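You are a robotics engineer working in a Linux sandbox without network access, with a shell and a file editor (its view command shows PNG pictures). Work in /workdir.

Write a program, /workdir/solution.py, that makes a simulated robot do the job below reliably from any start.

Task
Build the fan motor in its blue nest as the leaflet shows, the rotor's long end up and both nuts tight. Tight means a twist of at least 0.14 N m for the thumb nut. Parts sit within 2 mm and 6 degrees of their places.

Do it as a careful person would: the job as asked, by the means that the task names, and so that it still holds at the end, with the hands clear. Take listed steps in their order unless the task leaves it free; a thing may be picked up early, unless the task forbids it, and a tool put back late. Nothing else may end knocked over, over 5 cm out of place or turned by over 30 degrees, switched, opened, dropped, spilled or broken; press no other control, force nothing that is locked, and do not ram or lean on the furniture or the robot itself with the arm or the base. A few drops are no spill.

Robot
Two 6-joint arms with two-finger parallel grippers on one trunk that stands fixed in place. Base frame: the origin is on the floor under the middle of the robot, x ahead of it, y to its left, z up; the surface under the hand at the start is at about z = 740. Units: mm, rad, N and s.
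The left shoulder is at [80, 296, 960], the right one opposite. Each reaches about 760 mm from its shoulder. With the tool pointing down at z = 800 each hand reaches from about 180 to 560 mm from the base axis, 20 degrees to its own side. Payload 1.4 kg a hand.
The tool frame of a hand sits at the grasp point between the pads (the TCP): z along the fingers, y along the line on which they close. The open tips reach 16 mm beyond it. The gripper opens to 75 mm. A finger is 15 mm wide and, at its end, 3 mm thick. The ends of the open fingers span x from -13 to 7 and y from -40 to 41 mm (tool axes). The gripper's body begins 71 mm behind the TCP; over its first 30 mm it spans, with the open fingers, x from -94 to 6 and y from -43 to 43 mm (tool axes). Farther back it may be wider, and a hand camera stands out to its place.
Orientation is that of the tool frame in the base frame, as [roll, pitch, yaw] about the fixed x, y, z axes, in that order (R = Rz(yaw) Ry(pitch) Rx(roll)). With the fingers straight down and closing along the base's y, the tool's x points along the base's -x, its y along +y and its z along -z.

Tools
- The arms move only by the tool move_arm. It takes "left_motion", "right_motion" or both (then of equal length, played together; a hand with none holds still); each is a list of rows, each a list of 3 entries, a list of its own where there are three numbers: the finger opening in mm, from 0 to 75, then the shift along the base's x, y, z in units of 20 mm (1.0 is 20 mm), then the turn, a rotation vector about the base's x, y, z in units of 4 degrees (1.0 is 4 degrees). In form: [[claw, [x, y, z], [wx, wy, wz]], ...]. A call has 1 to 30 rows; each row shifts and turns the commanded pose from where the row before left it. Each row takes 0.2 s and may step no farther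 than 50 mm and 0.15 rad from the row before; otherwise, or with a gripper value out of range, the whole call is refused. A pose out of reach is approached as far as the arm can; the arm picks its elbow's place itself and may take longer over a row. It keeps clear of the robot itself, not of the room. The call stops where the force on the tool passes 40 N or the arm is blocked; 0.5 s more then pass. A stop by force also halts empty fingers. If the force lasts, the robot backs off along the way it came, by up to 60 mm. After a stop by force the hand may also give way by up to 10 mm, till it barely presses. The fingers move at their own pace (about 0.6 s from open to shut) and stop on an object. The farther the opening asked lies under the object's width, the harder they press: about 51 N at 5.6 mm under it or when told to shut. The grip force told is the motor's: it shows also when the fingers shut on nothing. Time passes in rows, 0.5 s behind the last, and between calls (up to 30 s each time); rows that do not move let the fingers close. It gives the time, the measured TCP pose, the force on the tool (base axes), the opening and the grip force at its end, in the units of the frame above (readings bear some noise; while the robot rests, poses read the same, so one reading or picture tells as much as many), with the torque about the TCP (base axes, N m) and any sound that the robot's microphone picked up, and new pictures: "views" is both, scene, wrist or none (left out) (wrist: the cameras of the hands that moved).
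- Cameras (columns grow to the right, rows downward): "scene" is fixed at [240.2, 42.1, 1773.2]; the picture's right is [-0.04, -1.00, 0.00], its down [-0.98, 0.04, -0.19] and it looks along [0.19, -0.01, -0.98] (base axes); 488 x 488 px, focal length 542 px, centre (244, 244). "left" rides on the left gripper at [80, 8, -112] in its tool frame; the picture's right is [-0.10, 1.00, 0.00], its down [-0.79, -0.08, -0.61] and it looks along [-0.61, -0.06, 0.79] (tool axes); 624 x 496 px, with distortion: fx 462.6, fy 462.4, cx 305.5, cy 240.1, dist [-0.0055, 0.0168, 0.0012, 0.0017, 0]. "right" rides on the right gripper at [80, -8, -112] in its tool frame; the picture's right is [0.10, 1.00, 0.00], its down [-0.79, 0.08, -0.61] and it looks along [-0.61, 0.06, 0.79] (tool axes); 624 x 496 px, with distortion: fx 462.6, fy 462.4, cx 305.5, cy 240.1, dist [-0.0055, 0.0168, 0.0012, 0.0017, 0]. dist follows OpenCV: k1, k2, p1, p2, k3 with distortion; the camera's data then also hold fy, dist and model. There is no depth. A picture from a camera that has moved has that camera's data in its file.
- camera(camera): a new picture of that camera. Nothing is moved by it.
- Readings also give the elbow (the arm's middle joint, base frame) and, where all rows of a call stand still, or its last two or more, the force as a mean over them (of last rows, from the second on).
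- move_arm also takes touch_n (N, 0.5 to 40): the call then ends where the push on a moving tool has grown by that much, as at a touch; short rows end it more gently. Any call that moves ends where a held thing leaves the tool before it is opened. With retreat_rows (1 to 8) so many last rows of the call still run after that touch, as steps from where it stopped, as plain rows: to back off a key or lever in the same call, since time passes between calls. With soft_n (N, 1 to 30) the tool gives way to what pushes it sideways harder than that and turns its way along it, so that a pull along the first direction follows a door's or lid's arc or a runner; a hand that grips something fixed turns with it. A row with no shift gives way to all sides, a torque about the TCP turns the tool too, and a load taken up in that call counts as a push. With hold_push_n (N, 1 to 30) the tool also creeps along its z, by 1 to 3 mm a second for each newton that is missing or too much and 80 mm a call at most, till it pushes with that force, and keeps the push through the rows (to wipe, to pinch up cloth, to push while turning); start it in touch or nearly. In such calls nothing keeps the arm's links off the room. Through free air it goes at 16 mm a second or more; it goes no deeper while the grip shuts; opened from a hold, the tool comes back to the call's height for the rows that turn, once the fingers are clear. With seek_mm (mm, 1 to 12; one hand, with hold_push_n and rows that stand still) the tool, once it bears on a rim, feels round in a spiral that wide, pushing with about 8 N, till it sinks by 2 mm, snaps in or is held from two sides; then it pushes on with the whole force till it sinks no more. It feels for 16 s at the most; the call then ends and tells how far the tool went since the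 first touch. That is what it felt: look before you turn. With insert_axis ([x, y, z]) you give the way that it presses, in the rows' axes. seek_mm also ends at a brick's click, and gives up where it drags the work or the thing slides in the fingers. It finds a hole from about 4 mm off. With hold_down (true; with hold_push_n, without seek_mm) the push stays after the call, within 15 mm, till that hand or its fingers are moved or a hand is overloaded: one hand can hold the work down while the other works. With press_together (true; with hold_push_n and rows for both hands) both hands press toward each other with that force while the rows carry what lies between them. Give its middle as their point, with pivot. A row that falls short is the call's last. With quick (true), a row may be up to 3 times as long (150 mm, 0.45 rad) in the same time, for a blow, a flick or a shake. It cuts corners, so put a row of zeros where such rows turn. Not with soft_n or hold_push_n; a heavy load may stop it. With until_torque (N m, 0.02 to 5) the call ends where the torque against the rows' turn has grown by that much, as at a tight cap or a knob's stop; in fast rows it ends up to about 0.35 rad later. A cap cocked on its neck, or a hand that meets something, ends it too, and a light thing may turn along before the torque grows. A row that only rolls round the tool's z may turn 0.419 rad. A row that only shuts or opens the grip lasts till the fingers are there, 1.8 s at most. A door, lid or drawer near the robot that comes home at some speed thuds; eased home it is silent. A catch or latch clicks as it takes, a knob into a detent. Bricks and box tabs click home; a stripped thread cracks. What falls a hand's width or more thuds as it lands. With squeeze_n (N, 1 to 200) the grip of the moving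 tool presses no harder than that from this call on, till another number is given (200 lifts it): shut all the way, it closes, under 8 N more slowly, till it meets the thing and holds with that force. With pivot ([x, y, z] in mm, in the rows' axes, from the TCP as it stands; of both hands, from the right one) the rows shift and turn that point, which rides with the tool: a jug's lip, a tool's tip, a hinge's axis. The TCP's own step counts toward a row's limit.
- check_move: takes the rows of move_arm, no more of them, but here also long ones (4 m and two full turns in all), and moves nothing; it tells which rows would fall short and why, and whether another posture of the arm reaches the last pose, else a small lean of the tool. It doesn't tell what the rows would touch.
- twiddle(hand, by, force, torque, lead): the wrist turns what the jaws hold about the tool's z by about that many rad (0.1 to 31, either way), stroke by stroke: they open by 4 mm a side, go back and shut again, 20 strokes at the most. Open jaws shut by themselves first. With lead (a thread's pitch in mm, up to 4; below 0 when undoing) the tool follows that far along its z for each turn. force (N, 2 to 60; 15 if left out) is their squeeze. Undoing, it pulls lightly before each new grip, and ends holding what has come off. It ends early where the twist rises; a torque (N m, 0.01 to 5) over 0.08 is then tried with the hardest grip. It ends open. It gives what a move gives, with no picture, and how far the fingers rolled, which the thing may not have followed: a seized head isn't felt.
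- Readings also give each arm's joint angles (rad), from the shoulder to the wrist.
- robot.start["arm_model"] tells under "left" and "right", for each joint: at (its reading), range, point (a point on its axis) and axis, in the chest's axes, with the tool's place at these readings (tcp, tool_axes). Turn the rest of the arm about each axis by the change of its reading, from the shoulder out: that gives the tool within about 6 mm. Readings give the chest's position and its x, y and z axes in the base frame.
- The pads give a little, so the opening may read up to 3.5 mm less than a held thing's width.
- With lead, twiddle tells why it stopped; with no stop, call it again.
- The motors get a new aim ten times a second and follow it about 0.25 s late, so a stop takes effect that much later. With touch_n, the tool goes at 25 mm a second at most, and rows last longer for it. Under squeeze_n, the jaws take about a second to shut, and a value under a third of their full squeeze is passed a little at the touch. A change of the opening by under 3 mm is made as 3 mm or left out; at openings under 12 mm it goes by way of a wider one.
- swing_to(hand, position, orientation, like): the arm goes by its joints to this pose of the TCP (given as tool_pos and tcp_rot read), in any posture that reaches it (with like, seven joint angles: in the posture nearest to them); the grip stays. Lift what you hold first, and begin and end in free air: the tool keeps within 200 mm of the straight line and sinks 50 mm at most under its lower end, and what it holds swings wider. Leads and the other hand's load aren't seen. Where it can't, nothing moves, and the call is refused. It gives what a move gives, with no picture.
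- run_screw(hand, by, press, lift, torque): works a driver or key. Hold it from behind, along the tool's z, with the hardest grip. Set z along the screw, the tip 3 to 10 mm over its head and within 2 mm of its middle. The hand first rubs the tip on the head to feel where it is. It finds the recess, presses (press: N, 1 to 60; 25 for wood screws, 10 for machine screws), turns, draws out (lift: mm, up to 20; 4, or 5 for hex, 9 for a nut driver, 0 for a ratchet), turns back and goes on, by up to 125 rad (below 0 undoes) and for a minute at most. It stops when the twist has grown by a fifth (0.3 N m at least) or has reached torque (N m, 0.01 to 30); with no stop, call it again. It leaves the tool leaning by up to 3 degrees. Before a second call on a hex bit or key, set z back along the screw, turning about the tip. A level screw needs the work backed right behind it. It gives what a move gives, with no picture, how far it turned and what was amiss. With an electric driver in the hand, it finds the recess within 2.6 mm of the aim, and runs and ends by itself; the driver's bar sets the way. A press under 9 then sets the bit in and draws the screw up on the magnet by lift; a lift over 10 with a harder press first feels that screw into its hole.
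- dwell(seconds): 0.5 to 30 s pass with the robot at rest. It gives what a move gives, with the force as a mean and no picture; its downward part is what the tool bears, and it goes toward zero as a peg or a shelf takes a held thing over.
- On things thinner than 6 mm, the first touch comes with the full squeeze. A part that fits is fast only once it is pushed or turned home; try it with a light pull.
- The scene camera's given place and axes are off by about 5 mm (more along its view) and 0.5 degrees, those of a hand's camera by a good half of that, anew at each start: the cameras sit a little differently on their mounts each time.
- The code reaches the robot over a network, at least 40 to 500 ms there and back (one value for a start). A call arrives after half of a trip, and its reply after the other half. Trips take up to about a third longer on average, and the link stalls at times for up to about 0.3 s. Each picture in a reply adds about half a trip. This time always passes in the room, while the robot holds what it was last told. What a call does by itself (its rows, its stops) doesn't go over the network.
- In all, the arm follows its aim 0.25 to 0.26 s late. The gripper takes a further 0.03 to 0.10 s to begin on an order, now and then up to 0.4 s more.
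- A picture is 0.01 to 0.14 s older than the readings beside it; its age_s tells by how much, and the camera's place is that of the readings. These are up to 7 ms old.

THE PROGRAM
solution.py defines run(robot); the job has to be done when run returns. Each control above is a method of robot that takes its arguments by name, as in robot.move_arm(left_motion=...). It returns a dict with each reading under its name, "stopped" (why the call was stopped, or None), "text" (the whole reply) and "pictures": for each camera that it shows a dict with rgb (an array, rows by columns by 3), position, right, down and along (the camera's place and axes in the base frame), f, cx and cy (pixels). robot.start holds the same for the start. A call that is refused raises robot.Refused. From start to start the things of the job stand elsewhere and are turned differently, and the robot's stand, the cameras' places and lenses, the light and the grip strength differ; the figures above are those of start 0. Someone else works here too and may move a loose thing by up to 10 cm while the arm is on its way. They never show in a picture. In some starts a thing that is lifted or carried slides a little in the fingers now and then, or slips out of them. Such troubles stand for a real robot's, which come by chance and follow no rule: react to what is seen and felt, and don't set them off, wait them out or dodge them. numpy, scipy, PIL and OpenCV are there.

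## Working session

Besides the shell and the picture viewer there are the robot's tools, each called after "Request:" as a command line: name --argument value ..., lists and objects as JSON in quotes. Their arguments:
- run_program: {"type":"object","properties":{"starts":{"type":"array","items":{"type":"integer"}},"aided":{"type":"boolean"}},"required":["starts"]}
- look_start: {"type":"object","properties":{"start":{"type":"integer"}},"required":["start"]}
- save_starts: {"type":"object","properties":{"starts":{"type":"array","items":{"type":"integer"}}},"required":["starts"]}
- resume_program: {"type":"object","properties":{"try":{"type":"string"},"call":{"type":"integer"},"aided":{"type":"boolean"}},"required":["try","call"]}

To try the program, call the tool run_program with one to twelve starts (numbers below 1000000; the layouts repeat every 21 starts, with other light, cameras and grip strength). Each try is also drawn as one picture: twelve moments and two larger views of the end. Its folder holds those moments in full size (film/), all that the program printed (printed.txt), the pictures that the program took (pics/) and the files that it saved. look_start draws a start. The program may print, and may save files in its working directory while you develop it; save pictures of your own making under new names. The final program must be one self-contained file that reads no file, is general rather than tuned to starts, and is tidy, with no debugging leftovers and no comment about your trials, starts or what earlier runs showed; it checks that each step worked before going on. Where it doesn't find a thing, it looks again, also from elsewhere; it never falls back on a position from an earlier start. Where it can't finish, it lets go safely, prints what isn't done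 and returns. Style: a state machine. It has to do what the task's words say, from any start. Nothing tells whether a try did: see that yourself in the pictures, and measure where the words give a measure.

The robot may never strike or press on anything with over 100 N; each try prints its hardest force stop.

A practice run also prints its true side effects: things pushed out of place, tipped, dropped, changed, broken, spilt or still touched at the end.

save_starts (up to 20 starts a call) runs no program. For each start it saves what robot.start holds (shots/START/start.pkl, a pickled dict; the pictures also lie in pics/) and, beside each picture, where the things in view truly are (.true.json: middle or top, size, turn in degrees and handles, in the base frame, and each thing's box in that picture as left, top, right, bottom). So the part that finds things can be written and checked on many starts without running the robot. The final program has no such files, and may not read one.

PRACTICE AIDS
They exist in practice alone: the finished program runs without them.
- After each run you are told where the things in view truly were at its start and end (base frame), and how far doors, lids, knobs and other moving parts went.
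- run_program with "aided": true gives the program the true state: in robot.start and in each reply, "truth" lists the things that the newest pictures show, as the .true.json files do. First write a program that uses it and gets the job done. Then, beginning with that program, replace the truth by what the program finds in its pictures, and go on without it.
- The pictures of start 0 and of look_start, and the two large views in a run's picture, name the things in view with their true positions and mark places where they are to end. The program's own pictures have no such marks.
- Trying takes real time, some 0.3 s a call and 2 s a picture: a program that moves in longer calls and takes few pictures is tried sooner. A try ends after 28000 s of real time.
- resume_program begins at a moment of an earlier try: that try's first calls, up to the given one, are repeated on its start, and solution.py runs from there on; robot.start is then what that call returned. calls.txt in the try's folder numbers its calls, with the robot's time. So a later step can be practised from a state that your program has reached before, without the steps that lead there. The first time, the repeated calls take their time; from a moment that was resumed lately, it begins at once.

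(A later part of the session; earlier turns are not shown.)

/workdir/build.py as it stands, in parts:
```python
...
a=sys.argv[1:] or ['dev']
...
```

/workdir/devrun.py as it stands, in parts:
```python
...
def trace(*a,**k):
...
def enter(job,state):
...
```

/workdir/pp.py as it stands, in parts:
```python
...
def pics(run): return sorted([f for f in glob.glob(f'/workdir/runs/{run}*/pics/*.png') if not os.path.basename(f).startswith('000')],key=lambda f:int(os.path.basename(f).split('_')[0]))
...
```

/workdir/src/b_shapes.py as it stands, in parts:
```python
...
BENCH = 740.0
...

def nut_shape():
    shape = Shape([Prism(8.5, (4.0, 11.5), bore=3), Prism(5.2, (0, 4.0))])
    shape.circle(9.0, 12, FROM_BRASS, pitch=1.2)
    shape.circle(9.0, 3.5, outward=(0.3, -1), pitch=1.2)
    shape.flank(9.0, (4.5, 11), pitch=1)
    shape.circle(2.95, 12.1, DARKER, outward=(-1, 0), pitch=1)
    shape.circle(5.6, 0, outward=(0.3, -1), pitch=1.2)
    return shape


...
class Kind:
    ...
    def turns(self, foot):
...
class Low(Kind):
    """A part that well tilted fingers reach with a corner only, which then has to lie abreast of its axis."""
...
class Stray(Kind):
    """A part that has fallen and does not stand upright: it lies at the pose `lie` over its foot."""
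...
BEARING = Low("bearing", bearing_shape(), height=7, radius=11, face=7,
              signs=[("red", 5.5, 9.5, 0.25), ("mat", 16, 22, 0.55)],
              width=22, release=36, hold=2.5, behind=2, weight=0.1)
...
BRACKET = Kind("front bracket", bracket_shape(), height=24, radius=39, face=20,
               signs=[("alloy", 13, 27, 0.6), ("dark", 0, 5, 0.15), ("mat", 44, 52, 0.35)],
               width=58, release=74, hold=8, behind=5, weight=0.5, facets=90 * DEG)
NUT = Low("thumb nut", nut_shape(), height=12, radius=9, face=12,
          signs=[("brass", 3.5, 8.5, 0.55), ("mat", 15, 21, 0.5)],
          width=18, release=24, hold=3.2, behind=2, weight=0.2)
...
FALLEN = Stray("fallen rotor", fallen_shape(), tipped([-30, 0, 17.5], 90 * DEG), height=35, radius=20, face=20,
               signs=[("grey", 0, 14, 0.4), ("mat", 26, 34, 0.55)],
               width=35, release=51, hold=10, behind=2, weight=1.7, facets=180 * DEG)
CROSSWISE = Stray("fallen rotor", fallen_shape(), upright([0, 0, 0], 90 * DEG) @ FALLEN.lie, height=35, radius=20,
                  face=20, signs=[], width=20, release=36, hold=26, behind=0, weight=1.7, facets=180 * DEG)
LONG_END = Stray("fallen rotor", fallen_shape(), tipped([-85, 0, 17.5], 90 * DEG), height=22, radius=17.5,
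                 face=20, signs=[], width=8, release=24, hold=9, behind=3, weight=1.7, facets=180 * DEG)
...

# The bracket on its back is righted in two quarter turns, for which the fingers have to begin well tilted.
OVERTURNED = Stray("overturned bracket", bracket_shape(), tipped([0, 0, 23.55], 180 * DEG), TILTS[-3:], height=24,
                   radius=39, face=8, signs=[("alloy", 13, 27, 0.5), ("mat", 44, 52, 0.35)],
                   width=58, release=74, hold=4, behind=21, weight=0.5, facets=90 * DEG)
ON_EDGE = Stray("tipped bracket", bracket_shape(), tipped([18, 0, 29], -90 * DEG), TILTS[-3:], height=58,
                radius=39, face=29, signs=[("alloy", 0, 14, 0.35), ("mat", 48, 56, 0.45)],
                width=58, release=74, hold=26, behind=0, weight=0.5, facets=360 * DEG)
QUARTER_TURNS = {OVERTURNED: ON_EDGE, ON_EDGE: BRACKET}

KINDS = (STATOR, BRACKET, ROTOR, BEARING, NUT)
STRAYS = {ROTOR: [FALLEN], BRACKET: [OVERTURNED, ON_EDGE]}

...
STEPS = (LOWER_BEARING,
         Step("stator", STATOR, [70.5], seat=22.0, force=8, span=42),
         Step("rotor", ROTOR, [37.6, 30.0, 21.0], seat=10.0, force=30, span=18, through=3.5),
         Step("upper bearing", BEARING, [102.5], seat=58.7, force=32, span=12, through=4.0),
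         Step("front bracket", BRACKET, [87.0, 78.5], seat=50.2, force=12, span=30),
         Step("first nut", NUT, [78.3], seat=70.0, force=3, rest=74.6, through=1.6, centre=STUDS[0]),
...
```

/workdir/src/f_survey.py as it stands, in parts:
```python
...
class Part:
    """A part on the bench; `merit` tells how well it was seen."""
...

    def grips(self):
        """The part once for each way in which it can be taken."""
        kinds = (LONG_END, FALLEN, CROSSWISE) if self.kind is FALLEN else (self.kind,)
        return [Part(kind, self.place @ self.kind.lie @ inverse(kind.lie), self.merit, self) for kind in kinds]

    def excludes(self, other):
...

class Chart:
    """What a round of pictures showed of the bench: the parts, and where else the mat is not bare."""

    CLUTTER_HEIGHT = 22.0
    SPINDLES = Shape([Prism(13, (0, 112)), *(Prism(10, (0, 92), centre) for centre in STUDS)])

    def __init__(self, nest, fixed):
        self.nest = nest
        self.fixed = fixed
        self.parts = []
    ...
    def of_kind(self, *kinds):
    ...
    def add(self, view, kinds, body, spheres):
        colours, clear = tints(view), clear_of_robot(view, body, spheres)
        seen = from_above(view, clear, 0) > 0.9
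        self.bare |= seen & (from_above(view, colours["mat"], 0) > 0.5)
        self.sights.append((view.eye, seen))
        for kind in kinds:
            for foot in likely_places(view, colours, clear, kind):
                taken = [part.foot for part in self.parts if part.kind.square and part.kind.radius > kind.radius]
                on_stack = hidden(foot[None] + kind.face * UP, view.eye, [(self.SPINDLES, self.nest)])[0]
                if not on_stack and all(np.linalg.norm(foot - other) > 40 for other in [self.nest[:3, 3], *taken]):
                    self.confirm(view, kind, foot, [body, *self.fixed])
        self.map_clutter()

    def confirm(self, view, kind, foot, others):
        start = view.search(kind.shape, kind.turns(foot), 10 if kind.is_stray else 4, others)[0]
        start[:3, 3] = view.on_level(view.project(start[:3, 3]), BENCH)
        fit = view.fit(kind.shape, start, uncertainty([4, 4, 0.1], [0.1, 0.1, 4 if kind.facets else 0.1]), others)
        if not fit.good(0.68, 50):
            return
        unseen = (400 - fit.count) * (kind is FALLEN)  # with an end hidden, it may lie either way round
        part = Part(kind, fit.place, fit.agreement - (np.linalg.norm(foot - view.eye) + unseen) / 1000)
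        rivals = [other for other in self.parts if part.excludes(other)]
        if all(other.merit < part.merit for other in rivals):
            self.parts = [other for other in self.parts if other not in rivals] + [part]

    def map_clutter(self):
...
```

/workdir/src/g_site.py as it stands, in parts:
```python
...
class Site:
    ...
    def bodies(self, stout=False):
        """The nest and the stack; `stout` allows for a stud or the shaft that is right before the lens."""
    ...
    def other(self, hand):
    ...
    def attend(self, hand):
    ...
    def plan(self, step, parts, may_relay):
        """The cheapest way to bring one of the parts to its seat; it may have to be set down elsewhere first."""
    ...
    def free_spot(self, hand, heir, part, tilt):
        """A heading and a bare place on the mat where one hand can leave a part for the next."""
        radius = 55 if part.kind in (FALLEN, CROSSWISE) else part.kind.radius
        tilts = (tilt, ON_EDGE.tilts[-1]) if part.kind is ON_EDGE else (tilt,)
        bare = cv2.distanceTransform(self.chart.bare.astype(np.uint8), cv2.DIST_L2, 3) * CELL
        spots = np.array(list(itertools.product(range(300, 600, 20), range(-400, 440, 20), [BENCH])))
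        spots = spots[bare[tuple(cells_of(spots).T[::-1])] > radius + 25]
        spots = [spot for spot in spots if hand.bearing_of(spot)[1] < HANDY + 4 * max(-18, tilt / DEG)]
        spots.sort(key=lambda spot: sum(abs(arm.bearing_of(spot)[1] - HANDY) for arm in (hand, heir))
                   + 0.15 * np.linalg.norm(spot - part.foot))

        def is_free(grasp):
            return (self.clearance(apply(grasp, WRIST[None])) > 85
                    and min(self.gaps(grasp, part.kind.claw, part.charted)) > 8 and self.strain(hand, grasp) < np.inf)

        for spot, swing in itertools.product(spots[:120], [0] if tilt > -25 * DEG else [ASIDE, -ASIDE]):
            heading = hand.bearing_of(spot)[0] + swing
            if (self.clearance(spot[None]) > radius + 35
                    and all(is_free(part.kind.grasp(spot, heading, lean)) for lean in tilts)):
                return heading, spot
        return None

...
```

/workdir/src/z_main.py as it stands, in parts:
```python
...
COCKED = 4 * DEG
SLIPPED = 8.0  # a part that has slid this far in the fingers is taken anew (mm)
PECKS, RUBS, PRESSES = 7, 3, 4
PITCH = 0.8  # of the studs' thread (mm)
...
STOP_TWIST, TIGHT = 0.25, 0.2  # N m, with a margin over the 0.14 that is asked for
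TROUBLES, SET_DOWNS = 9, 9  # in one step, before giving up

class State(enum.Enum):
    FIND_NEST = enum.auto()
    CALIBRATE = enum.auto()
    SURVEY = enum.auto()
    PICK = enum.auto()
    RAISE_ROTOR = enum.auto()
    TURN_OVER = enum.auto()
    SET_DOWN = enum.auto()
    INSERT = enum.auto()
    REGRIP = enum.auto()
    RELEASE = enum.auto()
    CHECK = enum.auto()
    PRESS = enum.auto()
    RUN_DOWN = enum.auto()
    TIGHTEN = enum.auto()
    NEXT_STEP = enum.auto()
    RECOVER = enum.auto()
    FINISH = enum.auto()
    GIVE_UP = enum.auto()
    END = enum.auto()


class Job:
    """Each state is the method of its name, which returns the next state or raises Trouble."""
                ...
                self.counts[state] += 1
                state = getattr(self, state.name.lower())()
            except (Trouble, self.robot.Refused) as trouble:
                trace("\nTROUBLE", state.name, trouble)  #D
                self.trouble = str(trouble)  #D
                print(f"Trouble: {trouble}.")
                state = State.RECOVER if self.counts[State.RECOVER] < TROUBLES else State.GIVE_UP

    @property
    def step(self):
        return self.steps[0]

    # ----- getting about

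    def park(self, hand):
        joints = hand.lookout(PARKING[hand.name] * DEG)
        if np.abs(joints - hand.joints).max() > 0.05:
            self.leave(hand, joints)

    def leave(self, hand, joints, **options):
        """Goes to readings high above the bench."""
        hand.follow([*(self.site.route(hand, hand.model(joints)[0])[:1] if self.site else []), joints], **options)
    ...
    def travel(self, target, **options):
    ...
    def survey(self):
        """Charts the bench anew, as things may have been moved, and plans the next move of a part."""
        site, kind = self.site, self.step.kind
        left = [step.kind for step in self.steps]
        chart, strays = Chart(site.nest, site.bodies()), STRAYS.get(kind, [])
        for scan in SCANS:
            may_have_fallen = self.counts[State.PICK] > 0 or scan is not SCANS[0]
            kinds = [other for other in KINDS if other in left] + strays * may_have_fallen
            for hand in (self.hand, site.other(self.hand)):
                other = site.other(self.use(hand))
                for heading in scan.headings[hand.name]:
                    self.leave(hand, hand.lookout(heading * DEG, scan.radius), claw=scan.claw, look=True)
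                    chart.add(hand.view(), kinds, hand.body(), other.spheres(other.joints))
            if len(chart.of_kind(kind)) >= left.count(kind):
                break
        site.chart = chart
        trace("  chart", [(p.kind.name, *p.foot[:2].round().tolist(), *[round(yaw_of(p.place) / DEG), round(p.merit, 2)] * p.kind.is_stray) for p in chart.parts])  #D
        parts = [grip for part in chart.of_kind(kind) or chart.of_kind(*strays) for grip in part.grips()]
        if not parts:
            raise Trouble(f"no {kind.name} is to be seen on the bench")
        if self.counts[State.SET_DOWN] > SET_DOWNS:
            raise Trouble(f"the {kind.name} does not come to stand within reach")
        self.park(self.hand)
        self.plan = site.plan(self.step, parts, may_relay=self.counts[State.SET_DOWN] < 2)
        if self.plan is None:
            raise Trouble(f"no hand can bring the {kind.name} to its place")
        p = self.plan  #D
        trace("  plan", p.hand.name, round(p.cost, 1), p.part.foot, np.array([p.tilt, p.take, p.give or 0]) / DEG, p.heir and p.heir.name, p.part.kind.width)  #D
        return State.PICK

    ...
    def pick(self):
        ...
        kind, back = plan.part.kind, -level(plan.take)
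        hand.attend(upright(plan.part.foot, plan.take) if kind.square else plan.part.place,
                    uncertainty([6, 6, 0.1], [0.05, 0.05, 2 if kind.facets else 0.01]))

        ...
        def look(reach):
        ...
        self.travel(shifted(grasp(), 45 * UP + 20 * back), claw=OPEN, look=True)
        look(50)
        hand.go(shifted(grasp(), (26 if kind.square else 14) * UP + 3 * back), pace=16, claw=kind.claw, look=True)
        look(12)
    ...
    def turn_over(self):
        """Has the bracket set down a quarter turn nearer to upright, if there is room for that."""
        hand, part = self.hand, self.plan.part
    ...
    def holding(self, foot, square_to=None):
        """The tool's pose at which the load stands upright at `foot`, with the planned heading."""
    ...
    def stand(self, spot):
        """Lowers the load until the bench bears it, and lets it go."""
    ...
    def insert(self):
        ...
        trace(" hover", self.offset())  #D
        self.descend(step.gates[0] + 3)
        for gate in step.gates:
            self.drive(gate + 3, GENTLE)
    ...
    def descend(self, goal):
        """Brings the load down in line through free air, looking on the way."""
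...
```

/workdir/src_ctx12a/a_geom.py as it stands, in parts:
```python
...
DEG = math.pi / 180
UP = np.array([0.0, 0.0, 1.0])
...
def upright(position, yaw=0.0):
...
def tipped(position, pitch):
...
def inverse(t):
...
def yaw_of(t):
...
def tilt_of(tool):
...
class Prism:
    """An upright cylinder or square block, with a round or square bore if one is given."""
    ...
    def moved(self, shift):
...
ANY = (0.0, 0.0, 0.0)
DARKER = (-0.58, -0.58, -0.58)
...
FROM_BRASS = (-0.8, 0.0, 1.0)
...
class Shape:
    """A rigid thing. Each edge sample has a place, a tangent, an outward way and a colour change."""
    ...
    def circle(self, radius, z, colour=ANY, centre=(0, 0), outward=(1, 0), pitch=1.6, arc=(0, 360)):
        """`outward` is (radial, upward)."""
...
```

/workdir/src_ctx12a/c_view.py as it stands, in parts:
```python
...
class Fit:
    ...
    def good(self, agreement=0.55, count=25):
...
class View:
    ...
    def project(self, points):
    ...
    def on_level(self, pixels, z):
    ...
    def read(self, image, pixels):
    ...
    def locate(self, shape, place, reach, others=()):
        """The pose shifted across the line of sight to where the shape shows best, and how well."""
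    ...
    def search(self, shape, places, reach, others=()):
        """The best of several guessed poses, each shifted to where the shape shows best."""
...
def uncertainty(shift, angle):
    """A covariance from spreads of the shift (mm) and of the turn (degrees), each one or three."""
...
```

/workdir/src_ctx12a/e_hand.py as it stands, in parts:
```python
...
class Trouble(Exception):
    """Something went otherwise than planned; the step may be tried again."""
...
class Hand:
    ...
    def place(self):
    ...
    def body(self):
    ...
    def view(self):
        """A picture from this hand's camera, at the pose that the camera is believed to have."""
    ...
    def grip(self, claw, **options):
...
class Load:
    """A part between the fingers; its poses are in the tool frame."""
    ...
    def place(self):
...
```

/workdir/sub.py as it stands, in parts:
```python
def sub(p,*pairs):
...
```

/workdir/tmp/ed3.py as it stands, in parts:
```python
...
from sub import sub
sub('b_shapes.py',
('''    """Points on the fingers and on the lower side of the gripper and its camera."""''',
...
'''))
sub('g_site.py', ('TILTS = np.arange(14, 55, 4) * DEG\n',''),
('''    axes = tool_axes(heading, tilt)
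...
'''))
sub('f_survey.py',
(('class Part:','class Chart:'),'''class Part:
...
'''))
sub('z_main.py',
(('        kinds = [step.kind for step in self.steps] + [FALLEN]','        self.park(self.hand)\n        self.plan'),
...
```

Request:
run_program --starts '[0,1,2,3,4,5,6,7,8,9,10,11]' --aided true

```text
start 0: the program ran to its end; ended at 142 s after 68 calls; force stops 0; side effects: none; picture: runs/088_start0/film.png
truly, at the start (base frame, mm): ball bearing middle [375.0, 290.0, 743.0], turned 59.0 degrees; ball bearing middle [471.0, 242.0, 743.0], turned 153.0 degrees; wound stator middle [564.0, 305.0, 758.0], turned -24.0 degrees; rotor middle [667.0, 159.0, 786.0], turned -28.0 degrees; front motor bracket middle [454.0, -231.0, 752.0], turned 71.0 degrees; thumb nut middle [640.0, 85.0, 746.0], turned -143.0 degrees; thumb nut middle [513.0, -36.0, 746.0], turned 20.0 degrees; rear motor bracket middle [535.0, 90.0, 783.0], turned -90.0 degrees
truly, at the end (base frame, mm): ball bearing middle [375.0, 290.0, 743.0], turned 59.0 degrees; ball bearing middle [471.0, 242.0, 743.0], turned 153.0 degrees; wound stator middle [564.0, 305.0, 758.0], turned -24.0 degrees; rotor middle [667.0, 159.0, 786.0], turned -28.0 degrees; front motor bracket middle [454.0, -231.0, 752.0], turned 71.0 degrees; thumb nut middle [375.0, 43.0, 746.0], turned -152.0 degrees; thumb nut middle [484.0, -94.0, 746.0], turned 32.0 degrees
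Trouble: the thumb nut is no longer where it was.
drop h64 lean19 at [440.  80.] [([406.0, 103.0, 746.0], 180), ([484.0, -94.0, 746.0], 0)]
drop h49 lean15 at [400.  20.] [([375.0, 43.0, 746.0], 0), ([484.0, -94.0, 746.0], 0)]

start 1: the program ran to its end; ended at 173 s after 73 calls; force stops 0; side effects: none; picture: runs/088_start1/film.png
truly, at the start (base frame, mm): ball bearing middle [447.0, 117.0, 743.0], turned 10.0 degrees; ball bearing middle [554.0, 414.0, 743.0], turned 34.0 degrees; wound stator middle [650.0, 172.0, 758.0], turned -180.0 degrees; rotor middle [419.0, 237.0, 786.0], turned -60.0 degrees; front motor bracket middle [553.0, -96.0, 752.0], turned 109.0 degrees; thumb nut middle [331.0, 111.0, 746.0], turned -154.0 degrees; thumb nut middle [543.0, -180.0, 746.0], turned -48.0 degrees; rear motor bracket middle [535.0, 190.0, 783.0], turned -90.0 degrees
truly, at the end (base frame, mm): 
drop h74 lean5 at [400.  20.] []
Trouble: the thumb nut is no longer where it was.
drop h26 lean18 at [ 480. -160.] []

start 2: the program ran to its end; ended at 131 s after 60 calls; force stops 0; side effects: none; picture: runs/088_start2/film.png
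truly, at the start (base frame, mm): ball bearing middle [653.0, -1.0, 743.0], turned -92.0 degrees; ball bearing middle [451.0, 244.0, 743.0], turned 97.0 degrees; wound stator middle [550.0, 179.0, 758.0], turned 141.0 degrees; rotor middle [651.0, 152.0, 786.0], turned 0.0 degrees; front motor bracket middle [400.0, -45.0, 752.0], turned 44.0 degrees; thumb nut middle [461.0, 170.0, 746.0], turned -140.0 degrees; thumb nut middle [542.0, -231.0, 746.0], turned 5.0 degrees; rear motor bracket middle [535.0, 40.0, 783.0], turned -90.0 degrees
truly, at the end (base frame, mm): ball bearing middle [653.0, -1.0, 743.0], turned -92.0 degrees; ball bearing middle [451.0, 244.0, 743.0], turned 97.0 degrees; wound stator middle [550.0, 179.0, 758.0], turned 141.0 degrees; rotor middle [651.0, 152.0, 786.0], turned 0.0 degrees; front motor bracket middle [400.0, -45.0, 752.0], turned 44.0 degrees; thumb nut middle [452.0, 166.0, 746.0], turned 33.0 degrees; thumb nut middle [497.0, -276.0, 746.0], turned 0.0 degrees; rear motor bracket middle [535.0, 40.0, 783.0], turned -90.0 degrees
drop h88 lean19 at [460. 120.] [([452.0, 166.0, 746.0], 0), ([542.0, -231.0, 746.0], 0)]
drop h31 lean2 at [ 500. -280.] [([452.0, 166.0, 746.0], 0), ([497.0, -276.0, 746.0], 0)]

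start 3: the program ran to its end; ended at 201 s after 90 calls; force stops 0; side effects: none; picture: runs/088_start3/film.png
truly, at the start (base frame, mm): ball bearing middle [472.0, 294.0, 743.0], turned -137.0 degrees; ball bearing middle [496.0, -4.0, 743.0], turned 70.0 degrees; wound stator middle [631.0, 168.0, 758.0], turned -161.0 degrees; rotor middle [515.0, -62.0, 786.0], turned -133.0 degrees; front motor bracket middle [390.0, -64.0, 752.0], turned 76.0 degrees; thumb nut middle [582.0, 289.0, 746.0], turned -27.0 degrees; thumb nut middle [424.0, 184.0, 746.0], turned -149.0 degrees; rear motor bracket middle [535.0, 140.0, 783.0], turned -90.0 degrees
truly, at the end (base frame, mm): ball bearing middle [472.0, 294.0, 743.0], turned -137.0 degrees; ball bearing middle [496.0, -4.0, 743.0], turned 70.0 degrees; wound stator middle [631.0, 168.0, 758.0], turned -161.0 degrees; rotor middle [515.0, -62.0, 786.0], turned -133.0 degrees; front motor bracket middle [390.0, -64.0, 752.0], turned 76.0 degrees; thumb nut middle [488.0, 245.0, 748.0], turned -98.0 degrees; thumb nut middle [428.0, 74.0, 748.0], turned -98.0 degrees; rear motor bracket middle [535.0, 140.0, 783.0], turned -90.0 degrees
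Trouble: a pose is out of the left arm's reach.
drop h26 lean29 at [440.  80.] [([488.0, 245.0, 748.0], 90), ([428.0, 74.0, 748.0], 90)]
Trouble: the thumb nut is no longer where it was.
Not done: first nut, second nut, lower bearing, stator, rotor, upper bearing, front bracket.

start 4: the program ran to its end; ended at 116 s after 62 calls; force stops 0; side effects: none; picture: runs/088_start4/film.png
truly, at the start (base frame, mm): ball bearing middle [394.0, -120.0, 743.0], turned -128.0 degrees; ball bearing middle [458.0, 155.0, 743.0], turned -105.0 degrees; wound stator middle [564.0, 141.0, 758.0], turned 31.0 degrees; rotor middle [668.0, 31.0, 786.0], turned 56.0 degrees; front motor bracket middle [362.0, -219.0, 752.0], turned 57.0 degrees; thumb nut middle [449.0, -50.0, 746.0], turned -62.0 degrees; thumb nut middle [336.0, -56.0, 746.0], turned -129.0 degrees; rear motor bracket middle [535.0, -10.0, 783.0], turned -90.0 degrees
truly, at the end (base frame, mm): 
drop h31 lean9 at [380.   0.] []
drop h64 lean24 at [ 460. -120.] []

start 5: the program ran to its end; ended at 145 s after 74 calls; force stops 0; side effects: none; picture: runs/088_start5/film.png
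truly, at the start (base frame, mm): ball bearing middle [431.0, -84.0, 743.0], turned 134.0 degrees; ball bearing middle [648.0, 218.0, 743.0], turned 31.0 degrees; wound stator middle [393.0, 3.0, 758.0], turned -178.0 degrees; rotor middle [619.0, 61.0, 786.0], turned 45.0 degrees; front motor bracket middle [424.0, -304.0, 752.0], turned -109.0 degrees; thumb nut middle [655.0, -30.0, 746.0], turned -157.0 degrees; thumb nut middle [518.0, -383.0, 746.0], turned 24.0 degrees
truly, at the end (base frame, mm): 
Trouble: the thumb nut is no longer where it was.
drop h31 lean19 at [ 480. -160.] [([449.0, -181.0, 746.0], 180), ([466.0, -381.0, 746.0], 0)]
drop h49 lean14 at [ 500. -340.] []

start 6: the program ran to its end; ended at 117 s after 61 calls; force stops 0; side effects: none; picture: runs/088_start6/film.png
truly, at the start (base frame, mm): ball bearing middle [424.0, -34.0, 743.0], turned -44.0 degrees; ball bearing middle [519.0, 102.0, 743.0], turned 67.0 degrees; wound stator middle [565.0, 215.0, 758.0], turned -113.0 degrees; rotor middle [461.0, 23.0, 786.0], turned -98.0 degrees; front motor bracket middle [548.0, -287.0, 752.0], turned -144.0 degrees; thumb nut middle [431.0, 91.0, 746.0], turned -148.0 degrees; thumb nut middle [600.0, 130.0, 746.0], turned 106.0 degrees; rear motor bracket middle [585.0, -10.0, 783.0], turned -90.0 degrees
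truly, at the end (base frame, mm): 
drop h32 lean16 at [340.  40.] [([330.0, -9.0, 746.0], 180), ([600.0, 130.0, 746.0], 0)]
drop h84 lean7 at [460. 120.] []

start 7: the program ran to its end; ended at 136 s after 68 calls; force stops 0; side effects: none; picture: runs/088_start7/film.png
truly, at the start (base frame, mm): ball bearing middle [628.0, -36.0, 743.0], turned 79.0 degrees; ball bearing middle [508.0, 285.0, 743.0], turned 90.0 degrees; wound stator middle [552.0, 144.0, 758.0], turned 84.0 degrees; rotor middle [653.0, -165.0, 786.0], turned -140.0 degrees; front motor bracket middle [458.0, -261.0, 752.0], turned 138.0 degrees; thumb nut middle [485.0, 122.0, 746.0], turned -124.0 degrees; thumb nut middle [435.0, -109.0, 746.0], turned 109.0 degrees; rear motor bracket middle [535.0, -10.0, 783.0], turned -90.0 degrees
truly, at the end (base frame, mm): ball bearing middle [628.0, -36.0, 743.0], turned 79.0 degrees; ball bearing middle [508.0, 285.0, 743.0], turned 90.0 degrees; wound stator middle [552.0, 144.0, 758.0], turned 84.0 degrees; rotor middle [653.0, -165.0, 786.0], turned -140.0 degrees; front motor bracket middle [458.0, -261.0, 752.0], turned 138.0 degrees; thumb nut middle [328.0, 13.0, 746.0], turned -12.0 degrees; thumb nut middle [512.0, -90.0, 746.0], turned 106.0 degrees; rear motor bracket middle [535.0, -10.0, 783.0], turned -90.0 degrees
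Trouble: the thumb nut is no longer where it was.
drop h85 lean12 at [400. -20.] [([316.0, -67.0, 746.0], 180), ([512.0, -90.0, 746.0], 0)]
drop h73 lean7 at [340.  40.] [([328.0, 13.0, 746.0], 180), ([512.0, -90.0, 746.0], 0)]

start 8: the program ran to its end; ended at 106 s after 43 calls; force stops 0; side effects: none; picture: runs/088_start8/film.png
truly, at the start (base frame, mm): ball bearing middle [688.0, 43.0, 743.0], turned -108.0 degrees; ball bearing middle [368.0, 77.0, 743.0], turned 169.0 degrees; wound stator middle [531.0, 164.0, 758.0], turned 123.0 degrees; rotor middle [414.0, 21.0, 786.0], turned 66.0 degrees; front motor bracket middle [426.0, -86.0, 752.0], turned -178.0 degrees; thumb nut middle [465.0, 79.0, 746.0], turned 5.0 degrees; thumb nut middle [368.0, -227.0, 746.0], turned -146.0 degrees; rear motor bracket middle [535.0, -10.0, 783.0], turned -90.0 degrees
truly, at the end (base frame, mm): ball bearing middle [688.0, 43.0, 743.0], turned -108.0 degrees; ball bearing middle [368.0, 77.0, 743.0], turned 169.0 degrees; wound stator middle [531.0, 164.0, 758.0], turned 123.0 degrees; rotor middle [414.0, 21.0, 786.0], turned 66.0 degrees; front motor bracket middle [426.0, -86.0, 752.0], turned -178.0 degrees; thumb nut middle [453.0, 12.0, 746.0], turned 4.0 degrees; thumb nut middle [499.0, -274.0, 746.0], turned -152.0 degrees; rear motor bracket middle [535.0, -10.0, 783.0], turned -90.0 degrees
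Trouble: a pose is out of the right arm's reach.
Trouble: the thumb nut is no longer where it was.
Not done: first nut, second nut, lower bearing, stator, rotor, upper bearing, front bracket.

start 9: the program ran to its end; ended at 125 s after 57 calls; force stops 0; side effects: none; picture: runs/088_start9/film.png
truly, at the start (base frame, mm): ball bearing middle [436.0, 452.0, 743.0], turned 1.0 degrees; ball bearing middle [483.0, 100.0, 743.0], turned 41.0 degrees; wound stator middle [662.0, 44.0, 758.0], turned 40.0 degrees; rotor middle [470.0, 44.0, 786.0], turned -138.0 degrees; front motor bracket middle [371.0, 148.0, 752.0], turned -74.0 degrees; thumb nut middle [579.0, 288.0, 746.0], turned -91.0 degrees; thumb nut middle [662.0, -103.0, 746.0], turned 128.0 degrees; rear motor bracket middle [535.0, 190.0, 783.0], turned -90.0 degrees
truly, at the end (base frame, mm): ball bearing middle [436.0, 452.0, 743.0], turned 1.0 degrees; ball bearing middle [483.0, 100.0, 743.0], turned 41.0 degrees; wound stator middle [662.0, 44.0, 758.0], turned 40.0 degrees; rotor middle [470.0, 44.0, 786.0], turned -138.0 degrees; front motor bracket middle [371.0, 148.0, 752.0], turned -74.0 degrees; thumb nut middle [486.0, 296.0, 748.0], turned -75.0 degrees; thumb nut middle [428.0, -144.0, 746.0], turned 137.0 degrees; rear motor bracket middle [535.0, 190.0, 783.0], turned -90.0 degrees
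drop h40 lean3 at [500. 300.] [([486.0, 296.0, 748.0], 90), ([662.0, -103.0, 746.0], 0)]
drop h55 lean11 at [ 460. -120.] [([486.0, 296.0, 748.0], 90), ([428.0, -144.0, 746.0], 0)]

start 10: the program ran to its end; ended at 112 s after 57 calls; force stops 0; side effects: none; picture: runs/088_start10/film.png
truly, at the start (base frame, mm): ball bearing middle [447.0, 14.0, 743.0], turned -66.0 degrees; ball bearing middle [522.0, 347.0, 743.0], turned 114.0 degrees; wound stator middle [660.0, 298.0, 758.0], turned 90.0 degrees; rotor middle [377.0, 37.0, 786.0], turned -85.0 degrees; front motor bracket middle [386.0, 133.0, 752.0], turned 27.0 degrees; thumb nut middle [391.0, 314.0, 746.0], turned 116.0 degrees; thumb nut middle [504.0, -53.0, 746.0], turned 100.0 degrees; rear motor bracket middle [535.0, 190.0, 783.0], turned -90.0 degrees
truly, at the end (base frame, mm): 
drop h68 lean23 at [480. 420.] []
drop h87 lean15 at [360. -20.] []

start 11: the program ran to its end; ended at 142 s after 67 calls; force stops 0; side effects: none; picture: runs/088_start11/film.png
truly, at the start (base frame, mm): ball bearing middle [439.0, 90.0, 743.0], turned -29.0 degrees; ball bearing middle [390.0, 182.0, 743.0], turned 96.0 degrees; wound stator middle [481.0, 213.0, 758.0], turned 102.0 degrees; rotor middle [433.0, 13.0, 786.0], turned -5.0 degrees; front motor bracket middle [620.0, -196.0, 752.0], turned 105.0 degrees; thumb nut middle [654.0, -73.0, 746.0], turned 161.0 degrees; thumb nut middle [550.0, -296.0, 746.0], turned -51.0 degrees; rear motor bracket middle [535.0, 40.0, 783.0], turned -90.0 degrees
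truly, at the end (base frame, mm): ball bearing middle [439.0, 90.0, 743.0], turned -29.0 degrees; ball bearing middle [390.0, 182.0, 743.0], turned 96.0 degrees; wound stator middle [481.0, 213.0, 758.0], turned 102.0 degrees; rotor middle [433.0, 13.0, 786.0], turned -5.0 degrees; front motor bracket middle [620.0, -196.0, 752.0], turned 105.0 degrees; thumb nut middle [468.0, -131.0, 746.0], turned 165.0 degrees; thumb nut middle [464.0, -306.0, 746.0], turned -139.0 degrees
drop h48 lean18 at [ 500. -300.] [([654.0, -73.0, 746.0], 0)]
drop h51 lean2 at [ 460. -120.] [([468.0, -131.0, 746.0], 0), ([464.0, -306.0, 746.0], 180)]
```

```bash
cd /workdir && sed -n '/SURVEY/,$p' runs/088_start3/log.txt | cut -c1-220 | grep -v '^$' | head -80
```

```text
== SURVEY first nut call 14 pics 11 t 31.9 real 25
  chart [('front bracket', 385.0, -51.0), ('bearing', 489.0, 13.0), ('rotor', 507.0, -45.0), ('bearing', 454.0, 312.0), ('thumb nut', 563.0, 309.0), ('stator', 619.0, 188.0), ('thumb nut', 411.0, 198.0)]
  plan left 4.6 [563.49 309.14 740.  ] [ 26.    -0.   -20.53] None 18
== PICK first nut call 20 pics 16 t 46.6 real 38
  see 0.95 [ 0.48  0.19  0.44 -0.   -0.09 -0.02] miss [-19.07   1.47  47.31   0.39  -0.21   0.02]
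  see 0.92 [ 0.11  0.17  0.83 -0.05 -0.07 -0.02] miss [-3.51  0.91 15.46  0.26  0.08  0.02]
  see 0.92 [-0.03 -0.17 -0.2   0.   -0.08 -0.02] miss [-0.74  0.61  4.05  0.19  0.28 -0.  ]
  { 26 taken }
  see 0.93 [ 0.1   0.89  0.28  0.05 -0.08  0.  ] miss [-0.54 -0.24  0.62 -0.12 -0.05 -0.04]
  closed 15.6 [ 7.33  1.46 20.14]
[h0.93] at [ 6.77  0.14 20.16]
== INSERT first nut call 29 pics 21 t 62.5 real 52
TROUBLE INSERT a pose is out of the left arm's reach
== RECOVER first nut call 31 pics 21 t 66.3 real 56
  truth [('ball bear', 472.0, 294.0, 0.0, 0), ('ball bear', 496.0, -4.0, 0.0, 0), ('wound sta', 631.0, 168.0, 0.0, 0), ('rotor', 515.0, -62.0, 0.0, 0), ('front mot', 390.0, -64.0, 0.0, 0), ('thumb nut', 581.0, 287.0, 17.
== CHECK first nut call 32 pics 21 t 67.3 real 56
[0.97/161][0.93/221] on stack 0.13 111 [ 0.01 -0.07 71.05 -0.15 -0.01  0.  ]
== SURVEY first nut call 34 pics 22 t 71.5 real 60
  chart [('front bracket', 387.0, -49.0), ('thumb nut', 473.0, 265.0), ('rotor', 510.0, -43.0), ('bearing', 489.0, 14.0), ('stator', 615.0, 193.0), ('bearing', 455.0, 312.0), ('thumb nut', 410.0, 201.0)]
  plan left 4.6 [410.18 201.01 740.  ] [ 26.   -15.   -20.45] None 18
== PICK first nut call 49 pics 34 t 107.1 real 89
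  see 0.93 [ 0.69 -2.5   0.46 -0.02 -0.05  0.  ] miss [-16.79   6.64  48.12   0.05  -0.46   0.23]
  see 0.92 [-0.06 -0.11  0.44 -0.02 -0.09  0.01] miss [-5.8   1.65 14.24  0.1   0.21 -0.1 ]
  see 0.83 [ 0.01  0.18 -0.05 -0.04 -0.06 -0.01] miss [-0.39  0.14  3.81  0.08  0.25 -0.04]
  { 54 taken }
  see 0.88 [ 0.13  0.02  0.27 -0.04 -0.08 -0.  ] miss [ 0.25 -0.22  0.61  0.05  0.08 -0.03]
  closed 16.8 [ 7.05  0.17 19.57]
[h0.91] at [ 6.74  0.1  19.64]
== INSERT first nut call 57 pics 39 t 122.0 real 101
  { 62 taken }
  { 64 taken }
== SURVEY first nut call 64 pics 41 t 137.4 real 110
  chart [('stator', 621.0, 189.0), ('front bracket', 385.0, -49.0), ('rotor', 509.0, -42.0), ('bearing', 454.0, 311.0), ('bearing', 491.0, 12.0), ('thumb nut', 418.0, 89.0), ('thumb nut', 473.0, 263.0)]
  plan left 4.5 [417.63  89.1  740.  ] [ 26.   -30.   -20.45] None 18
== PICK first nut call 86 pics 59 t 190.1 real 148
  see 0.45 [ 0.12 -2.54 -0.01 -0.01 -0.    0.  ] miss [-15.85  11.74  46.36   0.26  -0.37   0.42]
TROUBLE PICK the thumb nut is no longer where it was
== GIVE_UP first nut call 87 pics 60 t 195.0 real 151
```

```bash
cd /workdir && ls runs/088_start3/pics | tail -8 | tr '\n' ' '; python - <<'EOF'
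import cv2,numpy as np,pp
P=pp.pics('088_start3');a=cv2.imread(P[59])[::-1,::-1]
Q=pp.pics('087_start195')
def crop(im,r=45):
    b=im.astype(int);m=((b[...,2]-b[...,0])>50)&(b[...,2]>b[...,1]);m[:200]=0
    n,l,st,c=cv2.connectedComponentsWithStats(m.astype(np.uint8));i=1+st[1:,4].argmax();x,y=map(int,c[i])
    im=cv2.copyMakeBorder(im,r,r,r,r,0)
    return cv2.resize(im[y:y+2*r,x:x+2*r],None,fx=5,fy=5,interpolation=cv2.INTER_CUBIC)
cv2.imwrite('tmp/a.png',np.hstack([crop(a),crop(cv2.imread(Q[138])[::-1,::-1]),crop(cv2.imread(P[34])[::-1,::-1])]))
EOF
```

```text
108_right.json 108_right.png 109_right.json 109_right.png 111_right.json 111_right.png 113_left.json 113_left.png 
```

View /workdir/tmp/a.png

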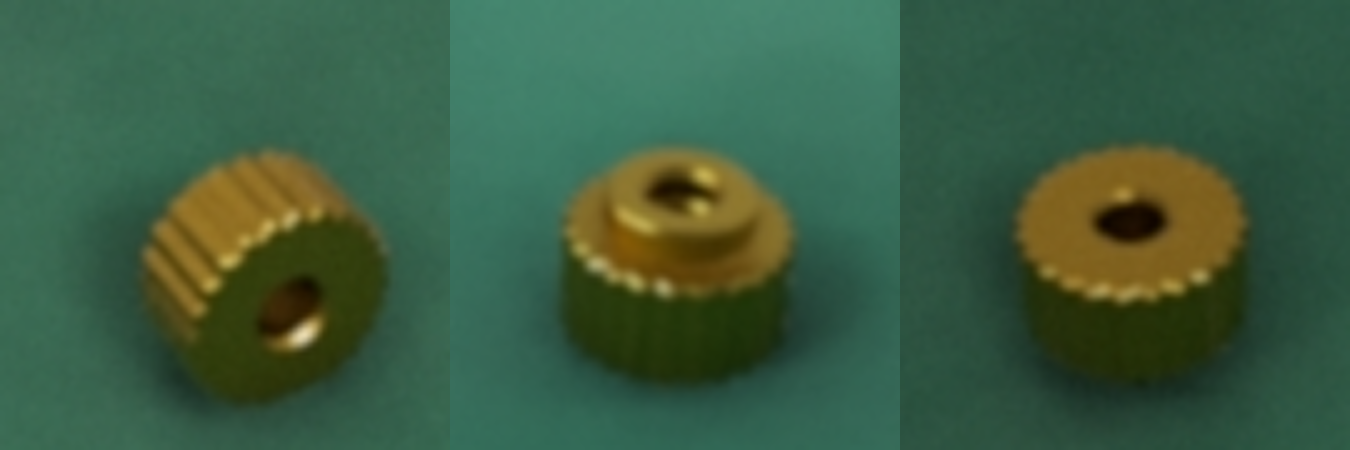

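```bash
cd /workdir && python - <<'EOF'
import glob,re
for f in sorted(glob.glob('runs/0[5-8]*/log.txt')):
    st=''
    T=open(f).read().split('\n== ')
    for i,blk in enumerate(T):
        if not blk.startswith(('INSERT','PICK')): continue
        S=[[float(x) for x in m.split()] for m in re.findall(r'slid \[([^\]]*)\]',blk)]
        tot=sum(s[4] for s in S)
        if abs(tot)>7:
            print(f.split('/')[1],blk[:28].split(' call')[0],'tot %.0f'%tot,[round(s[4]) for s in S][:8],'->',T[i+1][:10] if i+1<len(T) else '',re.findall(r'TROUBLE \w+ (.{0,40})',blk))
EOF
```

```text
057_start108 PICK stator tot 11 [11] -> SET_DOWN s []
058_start114 PICK stator tot 8 [8] -> SET_DOWN s []
071_start144 PICK rotor tot 21 [21] -> RECOVER ro ['the rotor does not sit well in the finge']
074_start158 INSERT first nut tot 7 [7] -> RELEASE fi []
087_start193 INSERT stator tot 29 [29] -> RECOVER st ['the stator does not go in']
```

```bash
cd /workdir && rm -rf src_ctx13a && cp -r src src_ctx13a && python - <<'EOF'
from sub import sub
sub('b_shapes.py',
('''def nut_shape():
    shape = Shape([Prism(8.5, (4.0, 11.5), bore=3), Prism(5.2, (0, 4.0))])
    shape.circle(9.0, 12, FROM_BRASS, pitch=1.2)
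''','''def nut_shape(rim=ANY):
    shape = Shape([Prism(8.5, (4.0, 11.5)), Prism(5.2, (0.2, 4.0))])
    shape.circle(9.0, 12, rim, pitch=1.2)
'''),
('''    shape.circle(2.95, 12.1, DARKER, outward=(-1, 0), pitch=1)
''','''    for z in (-0.1, 12.1):
        shape.circle(2.95, z, DARKER, outward=(-1, 0), pitch=1)
'''),
('''Low("thumb nut", nut_shape(),''','''Low("thumb nut", nut_shape(FROM_BRASS),'''),
('''# The bracket on its back is righted in two quarter turns, for which the fingers have to begin well tilted.
''','''# A bracket or a nut is righted in quarter turns, for which the fingers have to begin well tilted.
'''),
('''QUARTER_TURNS = {OVERTURNED: ON_EDGE, ON_EDGE: BRACKET}
''','''COLLAR_UP = Stray("overturned nut", nut_shape(), tipped([0, 0, 12], 180 * DEG), [50 * DEG], height=12, radius=9,
                  face=9, signs=NUT.signs, width=18, release=28, hold=2.2, behind=1.5, weight=0.2)
COLLAR_AHEAD, COLLAR_BEHIND = (
    Stray("tipped nut", nut_shape(), tipped([7.75 * way, 0, 9], -90 * way * DEG), [50 * DEG], height=18, radius=10,
          face=15, signs=[("brass", 0, 6, 0.45), ("mat", 17, 23, 0.5)],
          width=18, release=28, hold=3.5, behind=2.5, weight=0.2, facets=360 * DEG) for way in (1, -1))
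QUARTER_TURNS = {OVERTURNED: ON_EDGE, ON_EDGE: BRACKET,
                 COLLAR_BEHIND: COLLAR_UP, COLLAR_UP: COLLAR_AHEAD, COLLAR_AHEAD: NUT}
'''),
('''BRACKET: [OVERTURNED, ON_EDGE]}''','''BRACKET: [OVERTURNED, ON_EDGE], NUT: [COLLAR_UP, COLLAR_AHEAD]}'''))
sub('f_survey.py',
('''        kinds = (LONG_END, FALLEN, CROSSWISE) if self.kind is FALLEN else (self.kind,)
''','''        if self.kind is COLLAR_AHEAD:
            return [self, Part(COLLAR_BEHIND, self.place @ upright([0, 0, 0], math.pi), self.merit, self)]
        kinds = (LONG_END, FALLEN, CROSSWISE) if self.kind is FALLEN else (self.kind,)
'''),
('''    def grips(self):
''','''    @property
    def axis(self):
        return (self.place @ self.kind.lie)[:3, 2]

    def grips(self):
'''),
('''class Chart:
''','''def sighting(view, kind, foot, reach, others):
    """The part of this kind that the picture shows near `foot`, or None."""
    start = view.search(kind.shape, kind.turns(foot), reach, others)[0]
    start[:3, 3] = view.on_level(view.project(start[:3, 3]), BENCH)
    fit = view.fit(kind.shape, start, uncertainty([4, 4, 0.1], [0.1, 0.1, 4 if kind.facets else 0.1]), others)
    if not fit.good(0.68, 50):
        return None
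    unseen = (400 - fit.count) * (kind is FALLEN)  # with an end hidden, it may lie either way round
    return Part(kind, fit.place, fit.agreement - (np.linalg.norm(foot - view.eye) + unseen) / 1000)


class Chart:
'''),
('''                    self.confirm(view, kind, foot, [body, *self.fixed])
''','''                    self.enter(sighting(view, kind, foot, 10 if kind.is_stray else 4, [body, *self.fixed]))
'''),
('''    def confirm(self, view, kind, foot, others):
        start = view.search(kind.shape, kind.turns(foot), 10 if kind.is_stray else 4, others)[0]
        start[:3, 3] = view.on_level(view.project(start[:3, 3]), BENCH)
        fit = view.fit(kind.shape, start, uncertainty([4, 4, 0.1], [0.1, 0.1, 4 if kind.facets else 0.1]), others)
        if not fit.good(0.68, 50):
            return
        unseen = (400 - fit.count) * (kind is FALLEN)  # with an end hidden, it may lie either way round
        part = Part(kind, fit.place, fit.agreement - (np.linalg.norm(foot - view.eye) + unseen) / 1000)
        rivals = [other for other in self.parts if part.excludes(other)]
        if all(other.merit < part.merit for other in rivals):
            self.parts = [other for other in self.parts if other not in rivals] + [part]
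''','''    def enter(self, part):
        if part and all(other.merit < part.merit for other in self.parts if part.excludes(other)):
            self.parts = [other for other in self.parts if not part.excludes(other)] + [part]

    def revise(self, nut, view, others):
        """Only a close picture tells surely how a nut lies. Returns whether that is otherwise than charted."""
        foot = view.locate(nut.kind.shape, nut.place, 50, others)[0][:3, 3]
        found = [part for kind in (NUT, *STRAYS[NUT]) if (part := sighting(view, kind, foot, 14, others))]
        trace("  lies", [(p.kind.name, round(p.merit, 2), round(yaw_of(p.place) / DEG)) for p in found])  #D
        best = max(found, key=lambda part: part.merit + 0.06 * (part.kind is NUT), default=nut)
        if best.axis @ nut.axis > math.cos(20 * DEG):
            return False
        self.parts[self.parts.index(nut)] = best
        return True
'''))
sub('g_site.py',
('''        tilts = (tilt, ON_EDGE.tilts[-1]) if part.kind is ON_EDGE else (tilt,)
''','''        tilts = (tilt, part.kind.tilts[-1]) if part.kind in QUARTER_TURNS else (tilt,)
'''))
sub('z_main.py',
('''SLIPPED = 8.0  # a part that has slid this far in the fingers is taken anew (mm)
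''','''SLIPPED, SWIVELLED = 8.0, 14 * DEG  # a part that has moved this far in the fingers is taken anew (mm, rad)
'''),
('TROUBLES, SET_DOWNS = 9, 9 ','TROUBLES, PLANS = 9, 16 '),
('''    SURVEY = enum.auto()
''','''    SURVEY = enum.auto()
    CHOOSE = enum.auto()
'''),
('''        """Charts the bench anew, as things may have been moved, and plans the next move of a part."""
''','''        """Charts the bench anew, as things may have been moved."""
'''),
('''        parts = [grip for part in chart.of_kind(kind) or chart.of_kind(*strays) for grip in part.grips()]
        if not parts:
            raise Trouble(f"no {kind.name} is to be seen on the bench")
        if self.counts[State.SET_DOWN] > SET_DOWNS:
''','''        return State.CHOOSE

    def choose(self):
        """Plans the next move of a part."""
        site, kind = self.site, self.step.kind
        found = site.chart.of_kind(kind) or site.chart.of_kind(*STRAYS.get(kind, []))
        parts = [grip for part in found for grip in part.grips()]
        if not parts:
            raise Trouble(f"no {kind.name} is to be seen on the bench")
        if self.counts[State.CHOOSE] > PLANS:
'''),
('''        hand.attend(upright(plan.part.foot, plan.take) if kind.square else plan.part.place,
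''','''        hand.attend(plan.part.place if kind.facets > 90 * DEG else upright(plan.part.foot, plan.take),
'''),
('''        look(50)
''','''        others = [hand.body(), *self.site.bodies(stout=True)]
        if self.step.kind is NUT and self.site.chart.revise(plan.part.charted, hand.view(), others):
            return State.CHOOSE
        look(50)
'''),
('''"""Has the bracket set down''','''"""Has the part set down'''),
('''        self.descend(step.gates[0] + 3)
''','''        if abs(hand.load.tilt - self.plan.tilt) > SWIVELLED:
            return State.SET_DOWN
        self.descend(step.gates[0] + 3)
'''))
EOF
sed -i 's/^ALLK=.*/ALLK=(*KINDS,LONG_END,FALLEN,CROSSWISE,OVERTURNED,ON_EDGE,COLLAR_UP,COLLAR_AHEAD,COLLAR_BEHIND)/' devrun.py
grep -n "def hides" -A32 src/a_geom.py | head -50
cat > x14.py <<'EOF'
# lets a nut fall, to practise righting it
import random
_init=Job.__init__
def init(self,robot):
    _init(self,robot);self.steps=list(STEPS[5:])+list(STEPS[:5]);self.drops=0;self.done=0;self.turned=0
Job.__init__=init
def _T(self,w):
    print(w,*[(*map(int,t['centre'][:2]),t.get('tilt')) for t in self.robot.truth or [] if t['name']=='thumb nut'],end=' ')
def _insert(self):
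    hand=self.hand;rnd=random.Random(int(hand.place[0,3]*100)+self.robot.n)
    if self.turned: self.done+=1;print('RIGHTED @%d'%self.robot.n,end=' ');self.turned=0
    if self.done>=2 or self.drops>=4:
        self.plan.give=self.plan.take;self.stand(self.plan.part.foot);return State.END
    if not OTHER: OTHER.extend(p.foot for p in self.site.chart.of_kind(NUT))
    heading,spot=self.site.free_spot(hand,hand,self.plan.part,hand.load.tilt)
    self.plan.give=heading+rnd.uniform(-.6,.6)
    h=rnd.uniform(25,60);lean=rnd.uniform(12,35)*rnd.choice((1,-1))
    if abs(hand.load.tilt/DEG-lean)>48: lean=-lean
    target=self.holding(spot+h*UP);pad=target@Load.PADS
    target=pad@tipped([0,0,0],lean*DEG)@inverse(pad)@target
    if tilt_of(target)>50*DEG: target=pad@tipped([0,0,0],-lean*DEG)@inverse(pad)@self.holding(spot+h*UP)
    self.travel(target)
    hand.load=None;hand.weight=0
    hand.grip(50)
    self.robot.dwell(seconds=2)
    self.drops+=1;self.counts.clear();self.site.mishaps.clear()
    print('\n@%d drop'%self.robot.n,end=' ')
    return State.SURVEY
Job.insert=_insert
OTHER=[]
_ch=Job.choose
def choose(self):
    ch=self.site.chart
    for p in ch.parts:
        if any(np.linalg.norm(p.foot-u)<12 for u in OTHER): p.kind=BEARING
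    r=_ch(self)
    k=self.plan.part.kind
    print('|',{NUT:'N',COLLAR_UP:'UP',COLLAR_AHEAD:'AHEAD',COLLAR_BEHIND:'BEHIND'}[k],end=' ')
    return r
Job.choose=choose
_tu=Job.take_up
def tu(self,kind,*a):
    n=[t for t in self.robot.truth or [] if t['name']=='thumb nut']
    if n: print('t%s'%min(n,key=lambda t:np.linalg.norm(t['centre']-self.hand.subject[:3,3])).get('tilt'),end=' ')
    self.turned|=kind.is_stray
    return _tu(self,kind,*a)
Job.take_up=tu
_rc=Job.recover
def _rec_(self):
    print('<<%d %s>>'%(self.robot.n,self.trouble[:50]),end=' ');return _rc(self)
Job.recover=_rec_
TROUBLES=3
_print=print
def print(*a,**k):
    if not (a and str(a[0]).startswith('Trouble')): _print(*a,**k)
EOF
python build.py dev x14.py
```

```text
134:    def hides(self, points, eye):
135-        ray = eye - points
136-        dz = np.where(np.abs(ray[:, 2]) < 1e-6, 1e-6, ray[:, 2])
137-        ends = (np.array(self.z)[:, None] - points[:, 2]) / dz
138-        near, far = np.maximum(ends.min(0), 0), np.minimum(ends.max(0), 1)
139-        a = points[:, :2] + near[:, None] * ray[:, :2] - self.centre
140-        run = (far - near)[:, None] * ray[:, :2] + 1e-9
141-        if self.square:
142-            cuts = np.stack([(-self.half - a) / run, (self.half - a) / run])
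143-            hit = np.maximum(cuts.min(0).max(1), 0) < np.minimum(cuts.max(0).min(1), 1)
144-        else:
145-            along = np.clip(-(a * run).sum(1) / (run * run).sum(1), 0, 1)
146-            hit = np.linalg.norm(a + along[:, None] * run, axis=1) < self.half[0]
147-        if self.bore:
148-            order = np.inf if self.square_bore else 2
149-            hit &= np.linalg.norm([a, a + run], ord=order, axis=2).max(0) > self.bore
150-        return hit & (near < far)
151-
152-    def distance(self, points):
153-        flat = np.abs(points[:, :2] - self.centre)
154-        if self.square:
155-            over = flat - self.half
156-            side = np.linalg.norm(np.maximum(over, 0), axis=1) + np.minimum(over.max(1), 0)
157-        else:
158-            side = np.linalg.norm(flat, axis=1) - self.half[0]
159-        if self.bore:
160-            order = np.inf if self.square_bore else 2
161-            side = np.maximum(side, self.bore - np.linalg.norm(flat, ord=order, axis=1))
162-        height = np.maximum(self.z[0] - points[:, 2], points[:, 2] - self.z[1])
163-        return np.hypot(np.maximum(side, 0), np.maximum(height, 0)) + np.minimum(np.maximum(side, height), 0)
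164-
165-
166-class Hull:
--
174:    def hides(self, points, eye):
175-        height = points @ self.planes[:, :3].T + self.planes[:, 3]
176-        rate = (eye - points) @ self.planes[:, :3].T + 1e-9
177-        cut = -height / rate
178-        enter = np.where(rate < 0, cut, 0).max(1)
179-        leave = np.where(rate > 0, cut, 1).min(1)
180-        return np.maximum(enter, 0) < np.minimum(leave, 1)
181-
182-    def distance(self, points):
183-        return (points @ self.planes[:, :3].T + self.planes[:, 3]).max(1)
184-
185-
186-# How the colour (red, green, blue) changes across an edge, outward; ANY takes every change.
187-ANY = (0.0, 0.0, 0.0)
188-DARKER = (-0.58, -0.58, -0.58)
189-BRIGHTER = (0.58, 0.58, 0.58)
```

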